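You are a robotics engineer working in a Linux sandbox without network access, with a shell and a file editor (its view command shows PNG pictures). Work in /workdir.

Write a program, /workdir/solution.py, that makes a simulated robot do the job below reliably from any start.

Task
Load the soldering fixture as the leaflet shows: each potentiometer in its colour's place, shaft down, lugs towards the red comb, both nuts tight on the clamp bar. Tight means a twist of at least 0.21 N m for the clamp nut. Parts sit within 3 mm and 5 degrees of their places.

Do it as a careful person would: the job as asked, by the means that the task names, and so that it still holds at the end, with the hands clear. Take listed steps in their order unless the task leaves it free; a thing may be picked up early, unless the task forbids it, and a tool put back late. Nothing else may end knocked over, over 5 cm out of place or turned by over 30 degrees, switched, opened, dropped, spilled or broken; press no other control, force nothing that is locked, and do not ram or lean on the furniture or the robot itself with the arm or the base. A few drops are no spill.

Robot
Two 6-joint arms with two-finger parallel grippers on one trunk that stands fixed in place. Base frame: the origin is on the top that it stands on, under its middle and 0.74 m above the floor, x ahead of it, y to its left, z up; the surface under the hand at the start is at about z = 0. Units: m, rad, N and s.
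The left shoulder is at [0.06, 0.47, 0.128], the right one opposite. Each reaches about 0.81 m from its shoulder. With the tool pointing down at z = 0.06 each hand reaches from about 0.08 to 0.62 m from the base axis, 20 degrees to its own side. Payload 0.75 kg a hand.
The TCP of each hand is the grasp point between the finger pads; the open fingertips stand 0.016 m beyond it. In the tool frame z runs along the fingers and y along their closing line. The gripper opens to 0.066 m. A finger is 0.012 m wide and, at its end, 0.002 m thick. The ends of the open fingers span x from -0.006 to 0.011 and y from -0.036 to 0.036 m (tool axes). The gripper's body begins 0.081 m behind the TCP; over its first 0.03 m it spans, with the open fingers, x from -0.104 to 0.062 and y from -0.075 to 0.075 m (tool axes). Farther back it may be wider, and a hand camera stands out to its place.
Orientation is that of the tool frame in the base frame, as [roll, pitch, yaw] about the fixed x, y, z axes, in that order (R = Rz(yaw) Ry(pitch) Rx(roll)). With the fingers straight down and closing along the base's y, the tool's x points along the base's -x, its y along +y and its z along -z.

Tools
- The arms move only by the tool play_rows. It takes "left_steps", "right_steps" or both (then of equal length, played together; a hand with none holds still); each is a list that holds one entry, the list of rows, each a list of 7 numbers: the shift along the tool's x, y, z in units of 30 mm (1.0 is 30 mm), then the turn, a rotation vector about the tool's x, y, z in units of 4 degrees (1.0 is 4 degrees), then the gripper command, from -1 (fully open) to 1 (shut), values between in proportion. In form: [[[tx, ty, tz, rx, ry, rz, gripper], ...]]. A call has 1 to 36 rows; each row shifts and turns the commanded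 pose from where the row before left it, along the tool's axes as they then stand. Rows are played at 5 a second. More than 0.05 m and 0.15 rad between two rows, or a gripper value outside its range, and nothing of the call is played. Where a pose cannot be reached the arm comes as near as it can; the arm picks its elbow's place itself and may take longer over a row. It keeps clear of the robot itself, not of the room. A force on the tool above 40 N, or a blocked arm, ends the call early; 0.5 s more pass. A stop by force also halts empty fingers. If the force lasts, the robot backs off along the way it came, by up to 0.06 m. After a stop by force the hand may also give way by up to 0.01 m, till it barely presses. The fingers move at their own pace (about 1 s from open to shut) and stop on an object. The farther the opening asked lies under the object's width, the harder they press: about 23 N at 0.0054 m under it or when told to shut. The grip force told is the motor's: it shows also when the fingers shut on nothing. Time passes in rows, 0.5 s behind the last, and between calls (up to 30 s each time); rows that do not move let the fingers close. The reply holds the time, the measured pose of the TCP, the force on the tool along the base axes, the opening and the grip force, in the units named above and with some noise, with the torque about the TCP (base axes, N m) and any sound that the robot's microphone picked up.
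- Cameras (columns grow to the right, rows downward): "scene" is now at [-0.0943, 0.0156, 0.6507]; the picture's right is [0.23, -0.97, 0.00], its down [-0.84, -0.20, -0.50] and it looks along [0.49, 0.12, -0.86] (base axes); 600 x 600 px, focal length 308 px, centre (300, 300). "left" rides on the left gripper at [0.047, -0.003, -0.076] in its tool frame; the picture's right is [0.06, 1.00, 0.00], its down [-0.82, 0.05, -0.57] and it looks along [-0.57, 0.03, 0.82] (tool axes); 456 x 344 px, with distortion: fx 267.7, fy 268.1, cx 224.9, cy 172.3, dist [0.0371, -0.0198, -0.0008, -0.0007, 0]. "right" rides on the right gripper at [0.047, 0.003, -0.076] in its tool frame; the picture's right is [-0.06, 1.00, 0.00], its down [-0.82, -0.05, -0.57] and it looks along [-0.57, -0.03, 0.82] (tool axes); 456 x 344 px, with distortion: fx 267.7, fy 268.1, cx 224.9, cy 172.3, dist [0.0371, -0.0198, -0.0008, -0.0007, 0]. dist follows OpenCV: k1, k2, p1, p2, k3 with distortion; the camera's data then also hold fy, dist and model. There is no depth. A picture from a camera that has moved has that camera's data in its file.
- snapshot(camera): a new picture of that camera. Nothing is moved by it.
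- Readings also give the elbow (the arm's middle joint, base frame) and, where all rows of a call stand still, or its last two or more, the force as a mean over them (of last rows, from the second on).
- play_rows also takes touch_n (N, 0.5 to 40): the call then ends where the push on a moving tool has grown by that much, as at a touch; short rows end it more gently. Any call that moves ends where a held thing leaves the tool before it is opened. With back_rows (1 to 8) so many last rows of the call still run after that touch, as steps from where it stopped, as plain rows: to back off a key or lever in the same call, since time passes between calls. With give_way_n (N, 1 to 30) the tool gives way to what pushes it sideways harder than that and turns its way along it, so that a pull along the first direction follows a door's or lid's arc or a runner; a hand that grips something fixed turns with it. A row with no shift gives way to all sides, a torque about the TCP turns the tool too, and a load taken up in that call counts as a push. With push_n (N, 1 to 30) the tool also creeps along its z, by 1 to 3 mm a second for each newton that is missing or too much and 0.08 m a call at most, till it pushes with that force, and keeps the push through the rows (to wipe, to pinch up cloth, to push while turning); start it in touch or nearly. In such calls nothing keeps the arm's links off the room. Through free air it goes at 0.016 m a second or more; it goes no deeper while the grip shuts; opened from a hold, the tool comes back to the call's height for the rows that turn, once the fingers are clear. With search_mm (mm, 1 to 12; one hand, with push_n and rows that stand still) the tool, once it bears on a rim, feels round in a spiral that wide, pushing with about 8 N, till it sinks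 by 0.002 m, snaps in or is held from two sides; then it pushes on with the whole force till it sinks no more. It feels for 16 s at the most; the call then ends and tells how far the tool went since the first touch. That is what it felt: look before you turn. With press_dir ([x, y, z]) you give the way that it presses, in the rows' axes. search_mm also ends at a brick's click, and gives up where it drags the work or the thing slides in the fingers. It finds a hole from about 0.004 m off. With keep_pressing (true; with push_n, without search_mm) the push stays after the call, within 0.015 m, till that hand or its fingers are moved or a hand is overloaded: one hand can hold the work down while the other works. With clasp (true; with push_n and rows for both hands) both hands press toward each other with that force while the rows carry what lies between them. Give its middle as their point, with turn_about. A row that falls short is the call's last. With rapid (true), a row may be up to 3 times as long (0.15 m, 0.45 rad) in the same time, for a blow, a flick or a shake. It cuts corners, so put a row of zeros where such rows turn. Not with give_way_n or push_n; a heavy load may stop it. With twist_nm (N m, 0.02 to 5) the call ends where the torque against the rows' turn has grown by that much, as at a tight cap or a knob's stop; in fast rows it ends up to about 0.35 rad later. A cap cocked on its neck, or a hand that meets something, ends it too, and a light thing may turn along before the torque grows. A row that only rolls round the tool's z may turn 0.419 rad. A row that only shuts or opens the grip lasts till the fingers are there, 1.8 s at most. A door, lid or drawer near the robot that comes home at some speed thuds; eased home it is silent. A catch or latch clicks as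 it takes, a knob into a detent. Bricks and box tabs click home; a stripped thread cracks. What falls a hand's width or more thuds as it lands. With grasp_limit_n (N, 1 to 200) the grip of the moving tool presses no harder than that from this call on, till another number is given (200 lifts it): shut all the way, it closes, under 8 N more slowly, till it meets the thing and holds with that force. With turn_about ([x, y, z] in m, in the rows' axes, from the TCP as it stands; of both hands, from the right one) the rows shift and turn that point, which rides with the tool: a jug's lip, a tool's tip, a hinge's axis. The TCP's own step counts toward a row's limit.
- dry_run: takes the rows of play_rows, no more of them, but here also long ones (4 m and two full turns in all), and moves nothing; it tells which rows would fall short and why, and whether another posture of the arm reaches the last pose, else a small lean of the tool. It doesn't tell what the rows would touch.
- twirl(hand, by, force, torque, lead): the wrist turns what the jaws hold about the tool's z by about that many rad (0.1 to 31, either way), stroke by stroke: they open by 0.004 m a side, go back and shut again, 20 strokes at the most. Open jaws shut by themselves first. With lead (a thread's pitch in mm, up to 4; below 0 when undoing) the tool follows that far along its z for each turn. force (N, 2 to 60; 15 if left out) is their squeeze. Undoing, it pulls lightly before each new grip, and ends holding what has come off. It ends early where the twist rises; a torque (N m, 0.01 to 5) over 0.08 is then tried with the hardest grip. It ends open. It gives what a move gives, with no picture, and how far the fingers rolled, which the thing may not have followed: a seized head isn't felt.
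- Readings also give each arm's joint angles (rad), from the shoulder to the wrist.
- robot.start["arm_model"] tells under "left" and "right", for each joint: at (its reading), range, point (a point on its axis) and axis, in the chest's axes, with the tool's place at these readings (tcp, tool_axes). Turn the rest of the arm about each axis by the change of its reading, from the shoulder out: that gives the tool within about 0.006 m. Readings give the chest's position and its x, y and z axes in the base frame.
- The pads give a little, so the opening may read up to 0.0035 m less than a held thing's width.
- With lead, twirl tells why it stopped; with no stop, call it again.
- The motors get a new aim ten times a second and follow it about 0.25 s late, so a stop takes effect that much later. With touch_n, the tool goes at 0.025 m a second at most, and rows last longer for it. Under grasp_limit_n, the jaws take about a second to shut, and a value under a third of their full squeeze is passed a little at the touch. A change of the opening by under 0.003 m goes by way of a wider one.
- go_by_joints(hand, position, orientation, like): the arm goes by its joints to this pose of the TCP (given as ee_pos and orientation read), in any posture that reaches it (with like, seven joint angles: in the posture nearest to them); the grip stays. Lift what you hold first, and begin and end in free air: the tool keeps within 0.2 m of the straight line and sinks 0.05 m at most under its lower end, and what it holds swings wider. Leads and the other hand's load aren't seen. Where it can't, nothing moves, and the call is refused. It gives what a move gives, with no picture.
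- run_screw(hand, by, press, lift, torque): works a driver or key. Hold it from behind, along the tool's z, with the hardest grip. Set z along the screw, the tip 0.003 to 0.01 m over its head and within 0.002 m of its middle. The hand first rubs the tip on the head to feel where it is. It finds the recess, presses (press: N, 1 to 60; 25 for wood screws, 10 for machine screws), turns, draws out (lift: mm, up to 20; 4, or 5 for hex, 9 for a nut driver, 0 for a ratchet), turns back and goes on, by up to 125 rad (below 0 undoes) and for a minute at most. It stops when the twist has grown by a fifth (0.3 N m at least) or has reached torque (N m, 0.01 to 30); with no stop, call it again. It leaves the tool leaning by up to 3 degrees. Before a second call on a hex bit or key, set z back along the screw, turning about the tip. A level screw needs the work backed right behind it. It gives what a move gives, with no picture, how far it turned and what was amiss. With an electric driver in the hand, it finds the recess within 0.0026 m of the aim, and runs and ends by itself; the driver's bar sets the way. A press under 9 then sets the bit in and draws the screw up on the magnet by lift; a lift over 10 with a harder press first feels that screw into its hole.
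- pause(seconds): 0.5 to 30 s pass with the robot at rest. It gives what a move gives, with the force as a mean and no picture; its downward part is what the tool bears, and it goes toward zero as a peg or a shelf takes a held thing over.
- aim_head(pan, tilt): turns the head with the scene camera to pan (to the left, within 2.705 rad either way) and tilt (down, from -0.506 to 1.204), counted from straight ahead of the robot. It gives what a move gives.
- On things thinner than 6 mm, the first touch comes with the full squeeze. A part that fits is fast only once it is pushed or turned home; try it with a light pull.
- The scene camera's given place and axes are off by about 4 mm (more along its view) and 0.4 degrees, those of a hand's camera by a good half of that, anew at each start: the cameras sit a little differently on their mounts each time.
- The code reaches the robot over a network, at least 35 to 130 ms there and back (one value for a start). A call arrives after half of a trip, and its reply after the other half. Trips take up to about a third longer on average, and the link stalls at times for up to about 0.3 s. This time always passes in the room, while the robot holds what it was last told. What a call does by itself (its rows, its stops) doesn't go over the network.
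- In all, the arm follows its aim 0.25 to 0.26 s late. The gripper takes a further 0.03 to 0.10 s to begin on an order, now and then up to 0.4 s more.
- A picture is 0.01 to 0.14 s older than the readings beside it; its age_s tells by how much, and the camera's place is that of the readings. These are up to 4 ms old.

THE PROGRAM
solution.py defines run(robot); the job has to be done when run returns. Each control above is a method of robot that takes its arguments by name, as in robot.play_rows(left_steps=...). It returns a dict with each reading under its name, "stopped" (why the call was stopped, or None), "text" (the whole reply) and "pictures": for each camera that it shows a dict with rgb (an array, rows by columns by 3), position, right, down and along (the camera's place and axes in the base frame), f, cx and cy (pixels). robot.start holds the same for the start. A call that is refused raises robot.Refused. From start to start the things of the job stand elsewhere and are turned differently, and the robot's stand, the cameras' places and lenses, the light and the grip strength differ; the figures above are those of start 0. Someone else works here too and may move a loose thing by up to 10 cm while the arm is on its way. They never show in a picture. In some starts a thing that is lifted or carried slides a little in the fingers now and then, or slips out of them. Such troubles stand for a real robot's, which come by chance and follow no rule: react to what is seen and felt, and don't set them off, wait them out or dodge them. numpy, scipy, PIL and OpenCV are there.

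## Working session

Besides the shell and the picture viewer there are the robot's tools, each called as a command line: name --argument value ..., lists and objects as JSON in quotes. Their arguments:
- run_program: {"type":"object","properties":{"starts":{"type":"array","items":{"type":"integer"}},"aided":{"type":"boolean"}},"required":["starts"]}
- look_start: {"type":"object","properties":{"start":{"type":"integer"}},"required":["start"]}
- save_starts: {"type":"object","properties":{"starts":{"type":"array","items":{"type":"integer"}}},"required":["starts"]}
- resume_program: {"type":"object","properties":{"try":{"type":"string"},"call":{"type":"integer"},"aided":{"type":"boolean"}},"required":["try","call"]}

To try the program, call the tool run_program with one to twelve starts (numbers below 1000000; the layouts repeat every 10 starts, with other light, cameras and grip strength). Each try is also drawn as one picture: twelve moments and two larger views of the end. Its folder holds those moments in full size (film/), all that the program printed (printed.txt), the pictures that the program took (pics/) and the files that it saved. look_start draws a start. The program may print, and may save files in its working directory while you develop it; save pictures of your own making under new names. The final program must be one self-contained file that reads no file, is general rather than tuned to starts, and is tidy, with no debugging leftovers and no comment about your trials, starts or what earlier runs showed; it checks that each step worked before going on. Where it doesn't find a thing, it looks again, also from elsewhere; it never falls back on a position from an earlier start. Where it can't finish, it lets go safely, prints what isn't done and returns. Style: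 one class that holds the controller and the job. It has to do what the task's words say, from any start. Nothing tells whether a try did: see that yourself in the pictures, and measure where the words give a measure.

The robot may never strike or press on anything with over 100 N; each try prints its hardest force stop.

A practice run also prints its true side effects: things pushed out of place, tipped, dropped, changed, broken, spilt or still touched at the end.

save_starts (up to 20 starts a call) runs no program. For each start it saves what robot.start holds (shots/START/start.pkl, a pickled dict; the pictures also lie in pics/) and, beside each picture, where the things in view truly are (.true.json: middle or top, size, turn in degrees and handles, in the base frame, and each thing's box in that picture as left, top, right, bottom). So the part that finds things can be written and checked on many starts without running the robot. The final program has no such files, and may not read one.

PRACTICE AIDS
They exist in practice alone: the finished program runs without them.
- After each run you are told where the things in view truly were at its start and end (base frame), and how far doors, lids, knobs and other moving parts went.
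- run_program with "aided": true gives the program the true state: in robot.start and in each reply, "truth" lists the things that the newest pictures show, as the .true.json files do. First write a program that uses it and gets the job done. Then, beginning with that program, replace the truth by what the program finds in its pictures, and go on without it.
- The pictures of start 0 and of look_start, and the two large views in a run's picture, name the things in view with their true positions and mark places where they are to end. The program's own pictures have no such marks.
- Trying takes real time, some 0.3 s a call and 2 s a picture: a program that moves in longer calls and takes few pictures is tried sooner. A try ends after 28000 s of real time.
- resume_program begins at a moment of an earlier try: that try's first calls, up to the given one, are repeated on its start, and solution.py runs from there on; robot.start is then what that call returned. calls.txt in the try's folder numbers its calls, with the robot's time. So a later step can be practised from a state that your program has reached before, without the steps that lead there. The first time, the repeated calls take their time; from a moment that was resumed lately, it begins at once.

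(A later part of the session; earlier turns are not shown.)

```bash
cd /workdir && cat src/50_handle.py
```

```text
    # ------------------------------------------------------------------ choosing how to move a part

    @staticmethod
    def other(hand):
        return "right" if hand == "left" else "left"

    def wide(self, name):
        """The opening with which the fingers pass a part's sides."""
        return (WIDTH[self.things[name].kind] + 11) * MM

    def strain(self, hand, tool, opening, room, rise=0.028):
        """The cost of coming down to a tool pose with the fingers this far open; infinite if that cannot be done."""
        least, gaps = np.array([5, 1, 2] if len(self.setbacks) < 2 else [0, -2, 1]) * MM, np.inf
        if lean_of(tool) > 56 * DEG or abs(tool[2, 1]) > 0.6:
            return np.inf
        for height in (0, rise):
            q = self.reach(hand, shift(z=height) @ tool)
            if q is None or np.any((gaps := np.minimum(gaps, self.gaps(hand, q, room, opening))) <= least):
                return np.inf
        tight, stretched = np.maximum(1 - gaps / (0.018, 0.005, 0.003), 0) @ (4, 5, 2), max(0.9 - q[2], 0) * 5
        return (lean_of(tool) / 0.4) ** 2 + tight + stretched + 0.1 * abs(q[5]) + self.whim(tool)

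    def holds(self, hand, name, pose, among, room, rise=0.028):
        """The cost of each grasp with which a hand can come down on a part at this pose."""
        ways = grasps(self.things[name].kind)
        costs = {k: self.strain(hand, pose @ ways[k].pose, self.wide(name), room, rise) + ways[k].cost for k in among}
        return {k: cost for k, cost in costs.items() if cost < np.inf}

    def pull(self, hand, name, room):
        """The shortest free way over the table that brings a part to where this arm can lift it, or None."""
        pose, body = self.pose(name), self.shapes[self.things[name].kind]
        if name != "nest" or self.radius(hand, pose) < LIFTING_REACH:
            return np.zeros(3)
        least = min(distance(pose, body, room[1]) - MM, 0.012)
        for length, angle in product(np.arange(0.02, 0.21, 0.02), np.arange(0, 360, 15) * DEG):
            way = length * np.array([np.cos(angle), np.sin(angle), 0])
            if self.radius(hand, shift(*way) @ pose) < LIFTING_REACH - 0.01 and all(
                    distance(shift(*share * way) @ pose, body, room[1]) > least for share in np.arange(1, 0, -0.008 / length)):
                return way
        return None

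    def takes(self, name, rooms):
        """For each hand the cost of each grasp that takes a part up; none for a hand that has farther to pull it."""
        among = range(len(grasps(self.things[name].kind)))
        found = {hand: self.holds(hand, name, self.pose(name), among, rooms[hand]) for hand in SIDE}
        ways = {hand: self.pull(hand, name, rooms[hand]) for hand in SIDE if found[hand]}
        lengths = {hand: np.linalg.norm(way) for hand, way in ways.items() if way is not None}
        return {hand: found[hand] if lengths.get(hand) == min(lengths.values(), default=0) else {} for hand in SIDE}

    def elbow_room(self, skip, height):
        """A function that tells how far points on the table are from all that stands higher than this."""
        cell, corner, free = 4 * MM, np.array([-0.3, -0.6]), np.ones((320, 300), np.uint8)
        for pose, body in self.bodies([*SIDE, *skip]) + self.scenery():
            for corners in (apply(pose, box(*spans.T)) for spans in body.boxes):
                if corners[:, 2].min() < 0.05 and corners[:, 2].max() > height:
                    cv2.fillConvexPoly(free, cv2.convexHull(np.int32((corners[:, :2] - corner) / cell)), 0)
        gaps = cv2.distanceTransform(free, cv2.DIST_L2, 5).T * cell
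        return lambda points: gaps[tuple(np.int32((points[..., :2] - corner) / cell).T)].T

    def spots(self, name, hand, skip=()):
        """Free poses on the table that this hand and the left one reach, the better ones first."""
        kind, room = self.things[name].kind, self.elbow_room([name, *skip], 0)
        places = np.array([(x, y, 0) for x, y in product(np.arange(0.05, 0.55, 0.012), np.arange(-0.25, 0.5, 0.012))])
        places = places[self.on_bench(places, 40)]
        radii = np.array([np.linalg.norm((places - self.arms[each].shoulder)[:, :2], axis=1) for each in ("left", hand)])
        strain = np.maximum(np.abs(radii - 0.42) - 0.11, 0).sum(axis=0) / 0.03
        if kind not in BARS:
            strain += np.maximum(0.15 - self.elbow_room([name], 0.07)(places), 0) / 0.03
            strain += (hand == "left") * np.maximum(0.2 - places[:, 1], 0) / 0.06
        if kind == "nest":
            spare = np.minimum(LIFTING_REACH - radii[0], LOWERING_REACH - radii[1])
            strain = np.where(spare > 0, np.maximum(0.05 - spare, 0) / 0.015, np.inf)
        turns, options = [np.eye(4)], []
        if kind in COLOURS:
            toppling = [spin(x=-115 * DEG)] * int(self.pose(name)[2, 2] < -0.5)
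            turns = [turn @ shift(*-BODY) for turn in pot_rests()[:-1] + toppling]
        rests = [shift(z=-self.lowest(kind, turn)) @ turn for turn in turns]
        for rest, yaw in product(rests, np.arange(0, 360, 10 if kind in BARS else 45) * DEG):
            outline = apply(spin(z=yaw) @ rest, self.shapes[kind].cloud[::5])
            gap = room(places[:, None] + outline).min(axis=1)
            cost = np.where(gap > 0.012, strain + np.maximum((0.03 if kind in BARS else 0.06) - gap, 0) / 0.01, np.inf)
            cost += self.random.random(len(cost))
            options += [(cost[k], shift(*places[k]) @ spin(z=yaw) @ rest) for k in np.argsort(cost)[:3] if cost[k] < np.inf]
        return [pose for _, pose in sorted(options, key=lambda option: option[0])]

    def plan(self, name, step, skip=()):
        """The next move of a part, or None: hand, grasp, and its seat or a spot on the table from which it gets on."""
        kind = self.things[name].kind
        ways = grasps(kind)
        rooms = {hand: self.room(hand, [name, *SIDE, *skip]) for hand in SIDE}
        takes = self.takes(name, rooms)
        steep = [k for k, way in enumerate(ways) if lean_of(way.pose) < step.lean * DEG + 0.01 and not way.cornerwise]
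        seats = [(2 * cost + self.awkwardness(step, seat @ ways[k].pose), k, seat) for seat in step.seats
                 for k, cost in self.holds("left", name, self.pose(step.base) @ seat, steep, rooms["left"], step.rise + 0.012).items()]
        direct = [(cost + takes["left"][k], k, seat) for cost, k, seat in seats if k in takes["left"]]
        if direct:
            _, k, seat = min(direct, key=lambda option: option[0])
            return SimpleNamespace(hand="left", grasp=ways[k], seat=seat, spot=None)
        stages = [{k: cost for cost, k, _ in sorted(seats, key=lambda option: -option[0])}]
        if kind in COLOURS:
            best = min((lean_of(ways[k].pose) for k in (*takes["left"], *takes["right"])), default=0)
            stages += [{k: 0 for k, way in enumerate(ways) if lean_of(way.pose) < best - gain * DEG} for gain in (55, 15, -180)]
        return next(filter(None, (self.stopover(name, takes, wanted, rooms, skip) for wanted in stages if seats)), None)

    def blocker(self, name, step):
        """A loose part that leaves no way for this one, or None."""
        ends = np.array([self.pose(name), self.pose(step.base) @ step.seats[0]])[:, :3, 3]
        skip = sorted(set(self.loose(*WIDTH)) - {name}, key=lambda each: np.linalg.norm(ends - self.pose(each)[:3, 3], axis=1).min())
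        if not self.plan(name, step, skip):
            return None
        return next((other for count, other in enumerate(skip, 1) if self.plan(name, step, skip[:count])), None)

    def stopover(self, name, takes, wanted, rooms, skip=()):
        """The best move of a part to a spot on the table, or None."""
        options = [option for hand in SIDE if takes[hand]
                   for option in islice(self.stopovers(name, hand, takes[hand], wanted, rooms, skip), 10)]
        if not options:
            return None
        _, hand, k, spot = min(options, key=lambda option: option[0])
        return SimpleNamespace(hand=hand, grasp=grasps(self.things[name].kind)[k], seat=None, spot=spot)

    def stopovers(self, name, hand, takes, wanted, rooms, skip):
        """Spots where a hand can leave a part so that the left one gets a wanted grasp: cost, hand, grasp, spot."""
        ways = grasps(self.things[name].kind)
        for rank, spot in enumerate(self.spots(name, hand, skip)):
            onward = [k for k in wanted if lean_of(spot @ ways[k].pose) < 56 * DEG]
            if onward and (puts := self.holds(hand, name, spot, takes, rooms[hand])):
                if again := self.holds("left", name, spot, onward, rooms["left"]):
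                    k = min(puts, key=lambda k: puts[k] + takes[k])
                    later = min(again[j] + wanted[j] for j in again) - 1.5 * np.log(len(again))
                    yield puts[k] + takes[k] + later + 0.03 * rank, hand, k, spot

    @staticmethod
    def awkwardness(step, tool):
        """The camera best looks to the left: the other hand watches a bar's right end, and a nut gets a whole stroke."""
        return 4 * (1 - tool[0, 0]) if step.kind == "nut" else 2.0 * (step.kind in BARS and tool[0, 0] < 0)

    # ------------------------------------------------------------------ taking and leaving a part

    def confirm(self, hand, name):
        """Checks from just above that a part still lies where it was, and refines that."""
        kind = self.things[name].kind
        self.loosen(name, in_units([0.4, 0.4, 0.2, 0.2, 0.2, 0.3]))
        views = [self.view(camera) for camera in ([hand, "scene"] if kind in BARS else [hand])]
        if self.look(views, name).get(name, 0) < 0.62:
            self.things[name].examined = False
            raise RuntimeError(f"the {kind} part has been moved")

    def shut_on(self, hand, kind, cornerwise=False):
        self.grip(hand, 0)
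        if not -4.5 < self.arms[hand].opening / MM - WIDTH[kind] < (7 if cornerwise else 1.5):
            raise RuntimeError(f"the fingers did not shut on the {kind} part")

    def pick(self, hand, name, grasp):
        """Takes a part and lifts it a little."""
        kind = self.things[name].kind
        self.park(self.other(hand))
        self.travel(hand, shift(z=0.028) @ self.pose(name) @ grasp.pose, self.wide(name))
        self.confirm(hand, name)
        key, pose = inverse(grasp.pose) @ grasp.pinch, self.pose(name)
        if (way := self.pull(hand, name, self.room(hand, [name]))) is None:
            raise RuntimeError(f"the {kind} part lies too far out")
        if np.linalg.norm((pose @ grasp.pinch - self.tool(hand) @ key)[:2, 3]) > 2.5 * MM:
            self.line(hand, shift(z=0.024) @ pose @ grasp.pose)
        self.line(hand, shift(z=1 * MM) @ pose @ grasp.pose)
        if (self.tool(hand) @ key - pose @ grasp.pinch)[2, 3] > 5 * MM:
            raise RuntimeError(f"the fingers met something above the {kind} part")
        if self.settle(hand, key, pose @ grasp.pinch, [0.5, 0.35, 0.5, 0.7, 0.7, 0.7]) > 4.5 * MM:
            raise RuntimeError(f"the fingers did not get round the {kind} part")
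        self.shut_on(hand, kind, grasp.cornerwise)
        pinch = inverse(self.tool(hand)) @ pose @ grasp.pinch
        squared = frame(pinch[:3, 3] * (1, 0, 1), (0, turn_of(pinch)[1], 0))
        self.put(name, kind, squared @ inverse(grasp.pinch), [0] * 6, hand)
        self.things[name].pinch = grasp.pinch
        self.loosen(name, in_units([0.7, 0.25, 0.5, 0.3, 0.8, 0.3]), grasp.pinch)
        if way.any():
            self.line(hand, shift(*way) @ self.tool(hand), 0.006, touching=True)
        threaded = kind not in COLOURS and self.on_fixture(name)
        self.line(hand, shift(z=max(0.028, threaded * ((STUD_TOP + 8) * MM - self.lowest(kind, pose)))) @ self.tool(hand))

    def carrying(self, name, pose):
        """The tool pose at which a held part has this pose."""
        return pose @ inverse(self.local_pose(name))

    def check_load(self, name, cameras, swing=0.5):
        """Measures a held part, which may have slid or swung (degrees) in the fingers, and the things about it."""
        thing, views, held = self.things[name], [self.view(camera) for camera in cameras], self.local_pose(name)
        self.loosen(name, in_units([2 if thing.kind in BARS else 0.25, 0.05, 0.25, 0.05, swing, 0.05]), thing.pinch)
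        match = self.look(views, name).get(name, 0)
        change = twist_of(inverse(held @ thing.pinch) @ self.local_pose(name) @ thing.pinch) / in_units([1.2] * 3 + [2.5] * 3)
        if match < 0.75 or (thing.kind in COLOURS and np.abs(change).max() > 1):
            before = self.belief()
            self.loosen(name, in_units([5, 0.3, 4, 0.5, 6, 0.5]), thing.pinch)
            if (wider := self.fit(views, [name], [name]).get(name, 0)) < match + (0.08 if match < 0.75 else -0.02):
                self.come_back(before)
            if max(match, wider) < self.MATCH:
                raise RuntimeError(f"the {thing.kind} part has shifted in the fingers")

    def release(self, name, pose):
        """Lets go of a part that rests at this pose and lifts the hand off it."""
        hand, kind = self.things[name].hand, self.things[name].kind
        self.grip(hand, self.wide(name))
        self.put(name, kind, pose, [1.5, 1.5, 0.2, 0.2, 0.2, 1])
        self.line(hand, shift(z=0.028) @ self.tool(hand))

    def lower(self, name, pose):
        """Sets a held part down on what bears it at this pose. Returns how far above that it stays."""
        hand = self.things[name].hand
        for beyond in (1.2, 3, 5):
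            self.line(hand, self.carrying(name, shift(z=-beyond * MM) @ pose), 0.005, touching=True)
            height = (self.pose(name) - pose)[2, 3]
            if height < 0.6 * MM or self.arms[hand].push > self.TOUCH:
                break
        return height

    def put_down(self, name, spot):
        """Sets a held part on the table."""
        hand, kind = self.things[name].hand, self.things[name].kind
        self.travel(hand, self.carrying(name, shift(z=0.03) @ spot))
        self.check_load(name, [hand, "scene"] if kind in BARS else [hand])
        self.line(hand, self.carrying(name, shift(z=5 * MM) @ spot))
        self.settle(hand, self.local_pose(name), shift(z=4 * MM) @ spot, [3, 3, 2, 0.7, 0.7, 0.7])
        if self.lower(name, spot) > 4 * MM:
            raise RuntimeError(f"the {kind} part met something on its way down")
        self.release(name, shift(*(self.pose(name) - spot)[:2, 3]) @ spot)

    def move_aside(self, name):
        """Takes a loose part that is in the way to a free spot."""
        if name in self.unexamined():
            self.examine(name)
        rooms = {hand: self.room(hand, [name, *SIDE]) for hand in SIDE}
        any_way = dict.fromkeys(range(len(grasps(self.things[name].kind))), 0)
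        if not (move := self.stopover(name, self.takes(name, rooms), any_way, rooms)):
            return self.grab(name)
        self.pick(move.hand, name, move.grasp)
        self.put_down(name, move.spot)

    def grab(self, name):
        """Sets aside a potentiometer that no exact grasp reaches, taken in any way that the fingers get round it."""
        kind, pose, options = self.things[name].kind, self.pose(name), []
        if kind not in COLOURS:
            raise RuntimeError(f"no hand can move the {kind} part")
        for hand, (middle, opening) in product(SIDE, ((BODY, 0.028), (BODY, 0.04), ((0, -0.005, 0.018), 0.05))):
            room, place = self.room(hand, SIDE), (*apply(pose, middle)[:2], apply(pose, BODY)[2] + 2.5 * MM)
            for heading, lean, tilt in product(range(0, 360, 15), range(-50, 51, 10), range(-30, 31, 15)):
                tool = tool_down(place, heading * DEG, lean * DEG) @ spin(x=tilt * DEG) @ shift(-2.6 * MM, 0, -12.5 * MM)
                options.append((self.strain(hand, tool, opening, room) + 100 * opening + abs(tilt) / 10, hand, tool, opening))
        cost, hand, tool, opening = min(options, key=lambda option: option[0])
        if cost == np.inf:
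            raise RuntimeError(f"no hand can get at a {kind} potentiometer")
        self.park(self.other(hand))
        self.travel(hand, shift(z=0.028) @ tool, opening)
        self.line(hand, tool, 0.008)
        self.settle(hand, np.eye(4), tool, [1, 1, 0.7, 2, 2, 2])
        self.grip(hand, 0)
        self.put(name, kind, inverse(self.tool(hand)) @ pose, [0] * 6, hand)
        self.recover()

    def set_aside(self, name):
        """Gets rid of a held part whose pose in the fingers is in doubt: feels it down onto a free spot, else where it is."""
        hand, kind = self.things[name].hand, self.things[name].kind
        self.lift(hand, max((0.1 if name in BARS else 0.078) - self.pose(name)[2, 3], 5 * MM))
        room, opening = self.room(hand), self.wide(name)

        def clear(tool):
            joints = [self.reach(hand, shift(z=height) @ tool) for height in (0, 0.03)]
            return all(q is not None and np.all(self.gaps(hand, q, room, opening) > (0.01, 0.005, 0.001)) for q in joints)

        tools = sorted((self.carrying(name, spot) for spot in self.spots(name, hand)), key=lambda tool: lean_of(tool) > 45 * DEG)
        for tool in islice(filter(clear, tools), 3):
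            with suppress(RuntimeError):
                self.travel(hand, shift(z=0.03) @ tool)
                break
        start = self.tool(hand)
        for depth in np.arange(0.004, self.lowest(kind, self.pose(name)) + 0.004, 0.004):
            if self.arms[hand].push < self.TOUCH:
                self.line(hand, shift(z=-depth) @ start, 0.005, touching=True)
        self.grip(hand, opening)
        self.forget(name)

    # ------------------------------------------------------------------ fitting a part

    def insert(self, name, step, seat):
        """Brings a held part over its pins or hole, dips it till it goes in and, but for a nut, lowers it to its seat."""
        cameras, tolerance = ["left"], [0.3, 0.3, 1.2, 0.7, 0.7, 0.7]

        def at(height, aside=(0, 0)):
            return shift(*aside, step.rise + height * MM) @ self.pose(step.base) @ seat

        self.travel("left", self.carrying(name, at(14)))
        if step.kind in BARS:
            cameras, tolerance = ["left", "right", "scene"], [0.3, 0.3, 1.2, 0.6, 0.25, 0.12]
            end = apply(at(0), (STUD_X * MM * seat[0, 0], 0, 0))
            self.face("right", end, 0.17, range(30, 151, 15), (30, 20, 40, 50), [name, "plate", "nest", "comb"])
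        self.check_load(name, cameras)
        for attempt in range(9):
            aside = attempt // 3 * 0.8 * MM * np.array([np.cos(2.4 * attempt), np.sin(2.4 * attempt)])
            self.line("left", self.carrying(name, at(5, aside)), 0.005)
            self.check_load(name, cameras, swing=2.5 if attempt else 0.5)
            self.settle("left", self.local_pose(name), at(2.5, aside), tolerance)
            dip = 4 if step.kind == "nut" else 6 if step.kind in BARS else 5
            self.line("left", self.carrying(name, at(-dip, aside)), 0.003, touching=True)
            if self.went_in(name, at(0), cameras) and (step.kind == "nut" or self.lower(name, self.pose(step.base) @ seat) < 6 * MM):
                return
            self.line("left", self.carrying(name, at(10)), 0.005, touching=True)
        raise RuntimeError(f"{step.label} did not go in")

    def went_in(self, name, entry, cameras):
        """Whether a dipped part has entered: a nut its thread, a potentiometer its hole, a bar both its pins."""
        miss = (self.pose(name) - entry)[:3, 3] / MM
        if self.things[name].kind == "nut":
            return np.hypot(*miss[:2]) < 1.6 and self.catch_thread()
        if name in BARS and miss[2] < -2.6:
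            self.check_load(name, cameras, swing=1.5)
            return apply(inverse(entry) @ self.pose(name), np.outer(ENDS, (STUD_X, 0, 0)) * MM)[:, 2].max() < -2.2 * MM
        return miss[2] < -2.6 and self.arms["left"].push < 1.2 * self.TOUCH

    def sits(self, name, step, seat):
        """Whether a part is on a step's seat, as far as is known."""
        error = twist_of(inverse(self.pose(step.base) @ seat) @ self.pose(name))
        return np.all(np.abs(error) < in_units([2, 2, 2.2, 4, 4, 4.3]))

    def note_seated(self, name, step, seat):
        """Notes a part as on a step's seat, within the play that it has there."""
        spread = [0.5, 0.5, 1, 1.5, 1.5, 2] if step.kind in COLOURS else [0.4, 0.4, 0.5, 0.5, 0.15, 0.2]
        self.put(name, step.kind, self.pose(step.base) @ seat, spread)
        self.things[name].seated = self.things[name].examined = True
        step.part, step.seat = name, seat

    def unseat(self, step):
        """Notes that a step's part has to be looked at and loaded again."""
        self.things[step.part].seated = self.things[step.part].examined = step.done = False
        step.part = None

    def seat(self, name, step, seat):
        """Lets go of a part on its seat and checks how it sits."""
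        self.release(name, self.pose(step.base) @ seat)
        self.note_seated(name, step, seat)
        if self.look([self.view("left")], name).get(name, 0) < self.MATCH or not self.sits(name, step, seat):
            self.unseat(step)
            raise RuntimeError(f"{step.label} does not sit right")

    # ------------------------------------------------------------------ the nuts

    def catch_thread(self):
        """Gives a nut that is pressed on its stud a first stroke, and tries it with a light pull."""
        before = self.arms["left"].aim[5]
        self.roll("left", self.STROKE / 2)
        pressed = self.tool("left")
        self.line("left", shift(z=4.5 * MM) @ pressed, 0.003, touching=True)
        caught = (self.tool("left") - pressed)[2, 3] < 2 * MM or self.arms["left"].push < -2.5 * self.TOUCH
        if not caught:
            self.lift("left", 4 * MM)
            self.roll("left", before)
        return caught

    def note_nut(self, name, step, height):
        """Notes a nut as standing on its stud, this far above the clamp bar."""
        step.part, step.seat = name, step.seats[0]
        self.put(name, "nut", self.pose(step.base) @ step.seat @ shift(z=height), [0.4, 0.4, 1, 0.3, 0.3, 0.05])
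        self.things[name].seated = True

    def start_nut(self, name, step):
        """Notes a nut as having had its first stroke."""
        step.turned = self.STROKE
        self.note_nut(name, step, step.rise - 0.002)

    def drop_nut(self, step):
        """Notes that a nut is not on its stud after all."""
        self.forget(step.part)
        step.part = None
        for each in self.todo:
            each.done &= each is not step and each.kind != "twist"

    def nut_height(self, step):
        return (inverse(self.pose(step.base) @ step.seat) @ self.pose(step.part))[2, 3]

    def round_nut(self, step, above=0.0, heading=None):
        """The tool pose with the fingers round a nut on its stud, by default rolled as they are."""
        x, y = -self.tool("left")[:2, 0]
        centre = apply(self.pose(step.base) @ step.seat, (0, 0, self.nut_height(step) + 0.021 + above))
        return tool_down(centre, np.arctan2(y, x) if heading is None else heading)

    def visit_nut(self, step):
        """Brings the open fingers over a nut on its stud and checks that the camera sees it there."""
        self.park("right")
        self.travel("left", self.round_nut(step, 0.028, -90 * DEG), self.wide(step.part))
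        self.note_nut(step.part, step, self.nut_height(step))
        if self.look([self.view("left")], step.part).get(step.part, 0) < self.MATCH:
            self.drop_nut(step)
            raise RuntimeError(f"{step.label} is not on its stud")

    def grip_nut(self, step, turn):
        """Rolls the open fingers back for a turn of so many rad, well above the clamp bar, and shuts them on the nut."""
        self.line("left", self.round_nut(step, 0.006))
        self.roll("left", -turn / 2)
        self.line("left", self.round_nut(step, 0.001), 0.005)
        if self.settle("left", np.eye(4), self.round_nut(step), [0.7, 0.7, 1.2, 1, 1, 10]) > 4 * MM:
            raise RuntimeError(f"the fingers did not get round {step.label}")
        self.shut_on("left", "nut")

    def run_down(self, step):
        """Spins a nut down, stroke by stroke, till it is a turn or two above the clamp bar."""
        while step.turned < 2 * np.pi * (step.rise - 0.0026) / PITCH:
            self.grip_nut(step, self.STROKE)
            step.turned += self.STROKE
            self.roll("left", self.STROKE / 2)
            self.grip("left", self.wide(step.part))
            self.note_nut(step.part, step, self.nut_height(step) - PITCH * self.STROKE / (2 * np.pi))
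        self.lift("left", 0.028)

    def feel_stroke(self):
        """Turns a gripped nut in small steps. True once the wrist feels it tight; where the nut pries the fingers
        apart, they pass on no more, and less twist will do."""
        arm = self.arms["left"]
        narrowest, most = arm.opening, 0
        for angle in np.arange(arm.aim[5] + 0.22, self.STROKE / 2, 0.22):
            self.roll("left", angle)
            narrowest, most = min(narrowest, arm.opening), max(most, arm.twist)
            pried = (arm.opening - narrowest) / MM
            if most > self.TORQUE * (0.7 if pried > 0.8 else 0.83 if pried > 0.2 else 1):
                return True
            if narrowest < (WIDTH["nut"] - 3.3) * MM:
                break
        return False

    def tighten(self, step):
        """Turns a nut that has been run down till it is tight on the clamp bar. Returns how far the wrist rolled."""
        self.visit_nut(step)
        self.note_nut(step.part, step, 0)
        for strokes in range(7):
            self.grip_nut(step, self.STROKE)
            tight = self.feel_stroke()
            self.grip("left", self.wide(step.part))
            if tight:
                return (strokes + 0.5) * self.STROKE + self.arms["left"].aim[5]
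        raise RuntimeError(f"{step.label} does not get tight")

    def tighten_both(self, nuts):
        """Tightens the nuts in turn till one stays as it is. The first tips the bar, so it is eased for the second."""
        self.tighten(nuts[0])
        self.grip_nut(nuts[0], -self.EASING)
        self.roll("left", -self.EASING / 2)
        self.grip("left", self.wide(nuts[0].part))
        for count in range(1, 8):
            self.lift("left", 0.028)
            if self.tighten(nuts[count % 2]) < 1.2 and count > 2:
                return self.lift("left", 0.028)
        raise RuntimeError("the nuts do not stay tight")
```

```bash
cd /workdir && cat src/40_look.py; cat build.py; cat full.py; cat st.py
```

```text
    # ------------------------------------------------------------------ looking

    def view(self, camera):
        return self.make_view(camera, self.robot.snapshot(camera=camera)["pictures"][camera])

    def look(self, views, name=None):
        """Fits everything known to these pictures, with a wider search for one thing."""
        names = [each for each in self.things if each not in ("leaflet", *self.unexamined())]
        large = [each for each in self.named("plate", "rack", *BARS) if each != name and not self.things[each].hand]
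        match = self.fit(views, names, large, [name] if name else [])
        if name in match and self.things[name].kind in COLOURS and self.best_twin(name, self.pot_judge(views, name))[1] > 0.25:
            match[name] = 0
        return match

    def face(self, hand, point, span, headings=range(0, 360, 30), leans=(0, 15, -15, 30, -30, 45), skip=(), anew=False):
        """Brings a hand's camera to see a point from a distance, in the open part of its picture; `anew`: from another side."""
        mount, options, room = self.mount(hand), [], self.room(hand)
        sight = mount[:3, 3] + span * np.array([-np.sin(17 * DEG), 0, np.cos(17 * DEG)])
        side = unit((self.tool(hand) @ mount)[:3, 3] - point)
        for heading, lean, farther in product(headings, leans, (0, 0.035, 0.08)):
            pose = tool_down(point, heading * DEG, lean * DEG) @ shift(*-sight * (1 + farther / span))
            if (q := self.reach(hand, pose)) is not None:
                change = np.arccos(min(side @ unit((pose @ mount)[:3, 3] - point), 1))
                cost = self.rows_between(hand, self.arms[hand].q, q) + abs(lean - leans[0]) / 2 + farther / 0.003
                cost += 200 * self.hidden((pose @ mount)[:3, 3], np.array([point]), [hand, *skip])[0]
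                options.append((cost + 2 * anew * max(32 - change / DEG, 0) + 5 * self.whim(pose), q, pose))
        for _, q, pose in sorted(options, key=lambda option: option[0]):
            if np.all(self.gaps(hand, q, room, FULL_OPENING) > (0.012, 0.02, 0.05)):
                return self.travel(hand, pose, FULL_OPENING)
        raise RuntimeError(f"the {hand} camera has no clear view")

    def calibrate(self, hand):
        """Looks at the bench in several postures, so that the arm's errors become known."""
        plate = self.pose("plate")
        if hand == "left":
            plans = [((-170, -25), 0.3, 0, 0), ((-160, -25), 0.22, -90, 15), ((-160, -25), 0.19, 60, -15), ((150, -25), 0.2, -60, 20)]
        else:
            plans = [((230, -50), 0.3, 60, 0), ((170, -30), 0.22, 90, 20), ((270, -60), 0.2, 0, -10), ((250, -90), 0.2, 160, 0)]
        self.park(self.other(hand))
        good = 0
        for place, span, heading, lean in plans:
            self.face(hand, apply(plate, np.array([*place, 30]) * MM), span, [heading + turn for turn in (0, 30, -30, 60, -60)],
                      [lean + more for more in (0, 15, -15, 30)], self.named(*COLOURS, "nut"))
            view = self.view(hand)
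            large = self.named("plate", "rack", *BARS)
            good += max(self.fit([view], large + self.named("nut"), large).values(), default=0) > 0.7
        if good < 2:
            raise RuntimeError(f"the {hand} camera's pictures do not fit the bench")

    def survey(self):
        """Looks over the bench from the head: notes the parts that are new or have moved, forgets those gone."""
        view = self.view("scene")
        match = self.look([view])
        for kind in reversed(BARS):
            if kind not in self.things or not self.things[kind].seated:
                self.find_block(view, kind, match.get(kind, 0))
        for name in self.named("nut"):
            if not self.things[name].seated and match.get(name, 0) < 0.7:
                self.forget(name)
        step = self.open_step()
        if step and step.kind == "nut" and not step.part:
            self.start_nut(self.new_name("nut"), step)
            if self.fit([view], [step.part]).get(step.part, 0) < 0.7:
                self.drop_nut(step)
        self.spot_pots(view)
        self.spot_nuts(view)

    def seek(self, kind):
        """Looks for a missing part from the head, then with the hands' cameras all over the bench."""
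        self.park_both()
        self.survey()
        for x, y in ((0, -40), (-170, 60), (-300, 0), (-170, -150), (0, -200), (40, 110), (200, -180), (220, 60), (350, -100)):
            if self.loose(kind):
                return
            hand = "left" if x < 100 else "right"
            self.park(self.other(hand))
            try:
                self.face(hand, apply(self.pose("plate"), (x * MM, y * MM, 0.02)), 0.27, skip=list(self.things))
            except RuntimeError as trouble:
                print("trouble:", trouble)
                continue
            view = self.view(hand)
            self.look([view])
            if kind in BARS:
                self.find_block(view, kind)
            self.spot_pots(view)
            self.spot_nuts(view)
        if not self.loose(kind):
            raise RuntimeError(f"no loose {kind} part is in sight")

    def examine(self, name):
        """Finds how a potentiometer stands, from two sides close by."""
        hand = "left" if self.radius("left", self.pose(name)) < 0.62 else "right"
        self.park(self.other(hand))
        self.things[name].examined, views = False, []
        while name in self.things and len(views) < 2:
            for view in views:
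                self.keep(view)
            self.face(hand, apply(self.pose(name), BODY), 0.145, skip=self.named(*COLOURS), anew=bool(views))
            views.append(self.view(hand))
            self.look(views[-1:])
            self.spot_pots(views[-1])
        if name not in self.things or not self.identify(views, name):
            if name in self.things:
                self.forget(name)
            raise RuntimeError("a potentiometer was not where it had been seen")
import sys,glob
s=''.join(open(f).read() for f in sorted(glob.glob('/workdir/src/[0-9]*.py')))
for f in sys.argv[1:]: s+='\n'+open(f).read()
compile(s,'s','exec');open('/workdir/solution.py','w').write(s)
RESUME=None
def experiment(L):
    print('wall',time.strftime('%X'))
    try: L.work()
    except (RuntimeError, L.robot.Refused) as e: print('trouble:',e)
    L.finish();print('wall',time.strftime('%X'))
import sys,re
for r in sys.argv[1:]:
    print(r)
    for l in open(f'runs/{r}/out.txt'):
        if 'STROKE' in l: w=l.split();print('  ',*w[:4],len(w)-4,*w[4:][-9:])
        elif 'TRUTH' in l: print('  ',re.sub(r"[(),'\[\]]",'',l.strip()))
        elif l.startswith(('trouble','   !!','Trace')): print('  ',l.strip()[:200])
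```

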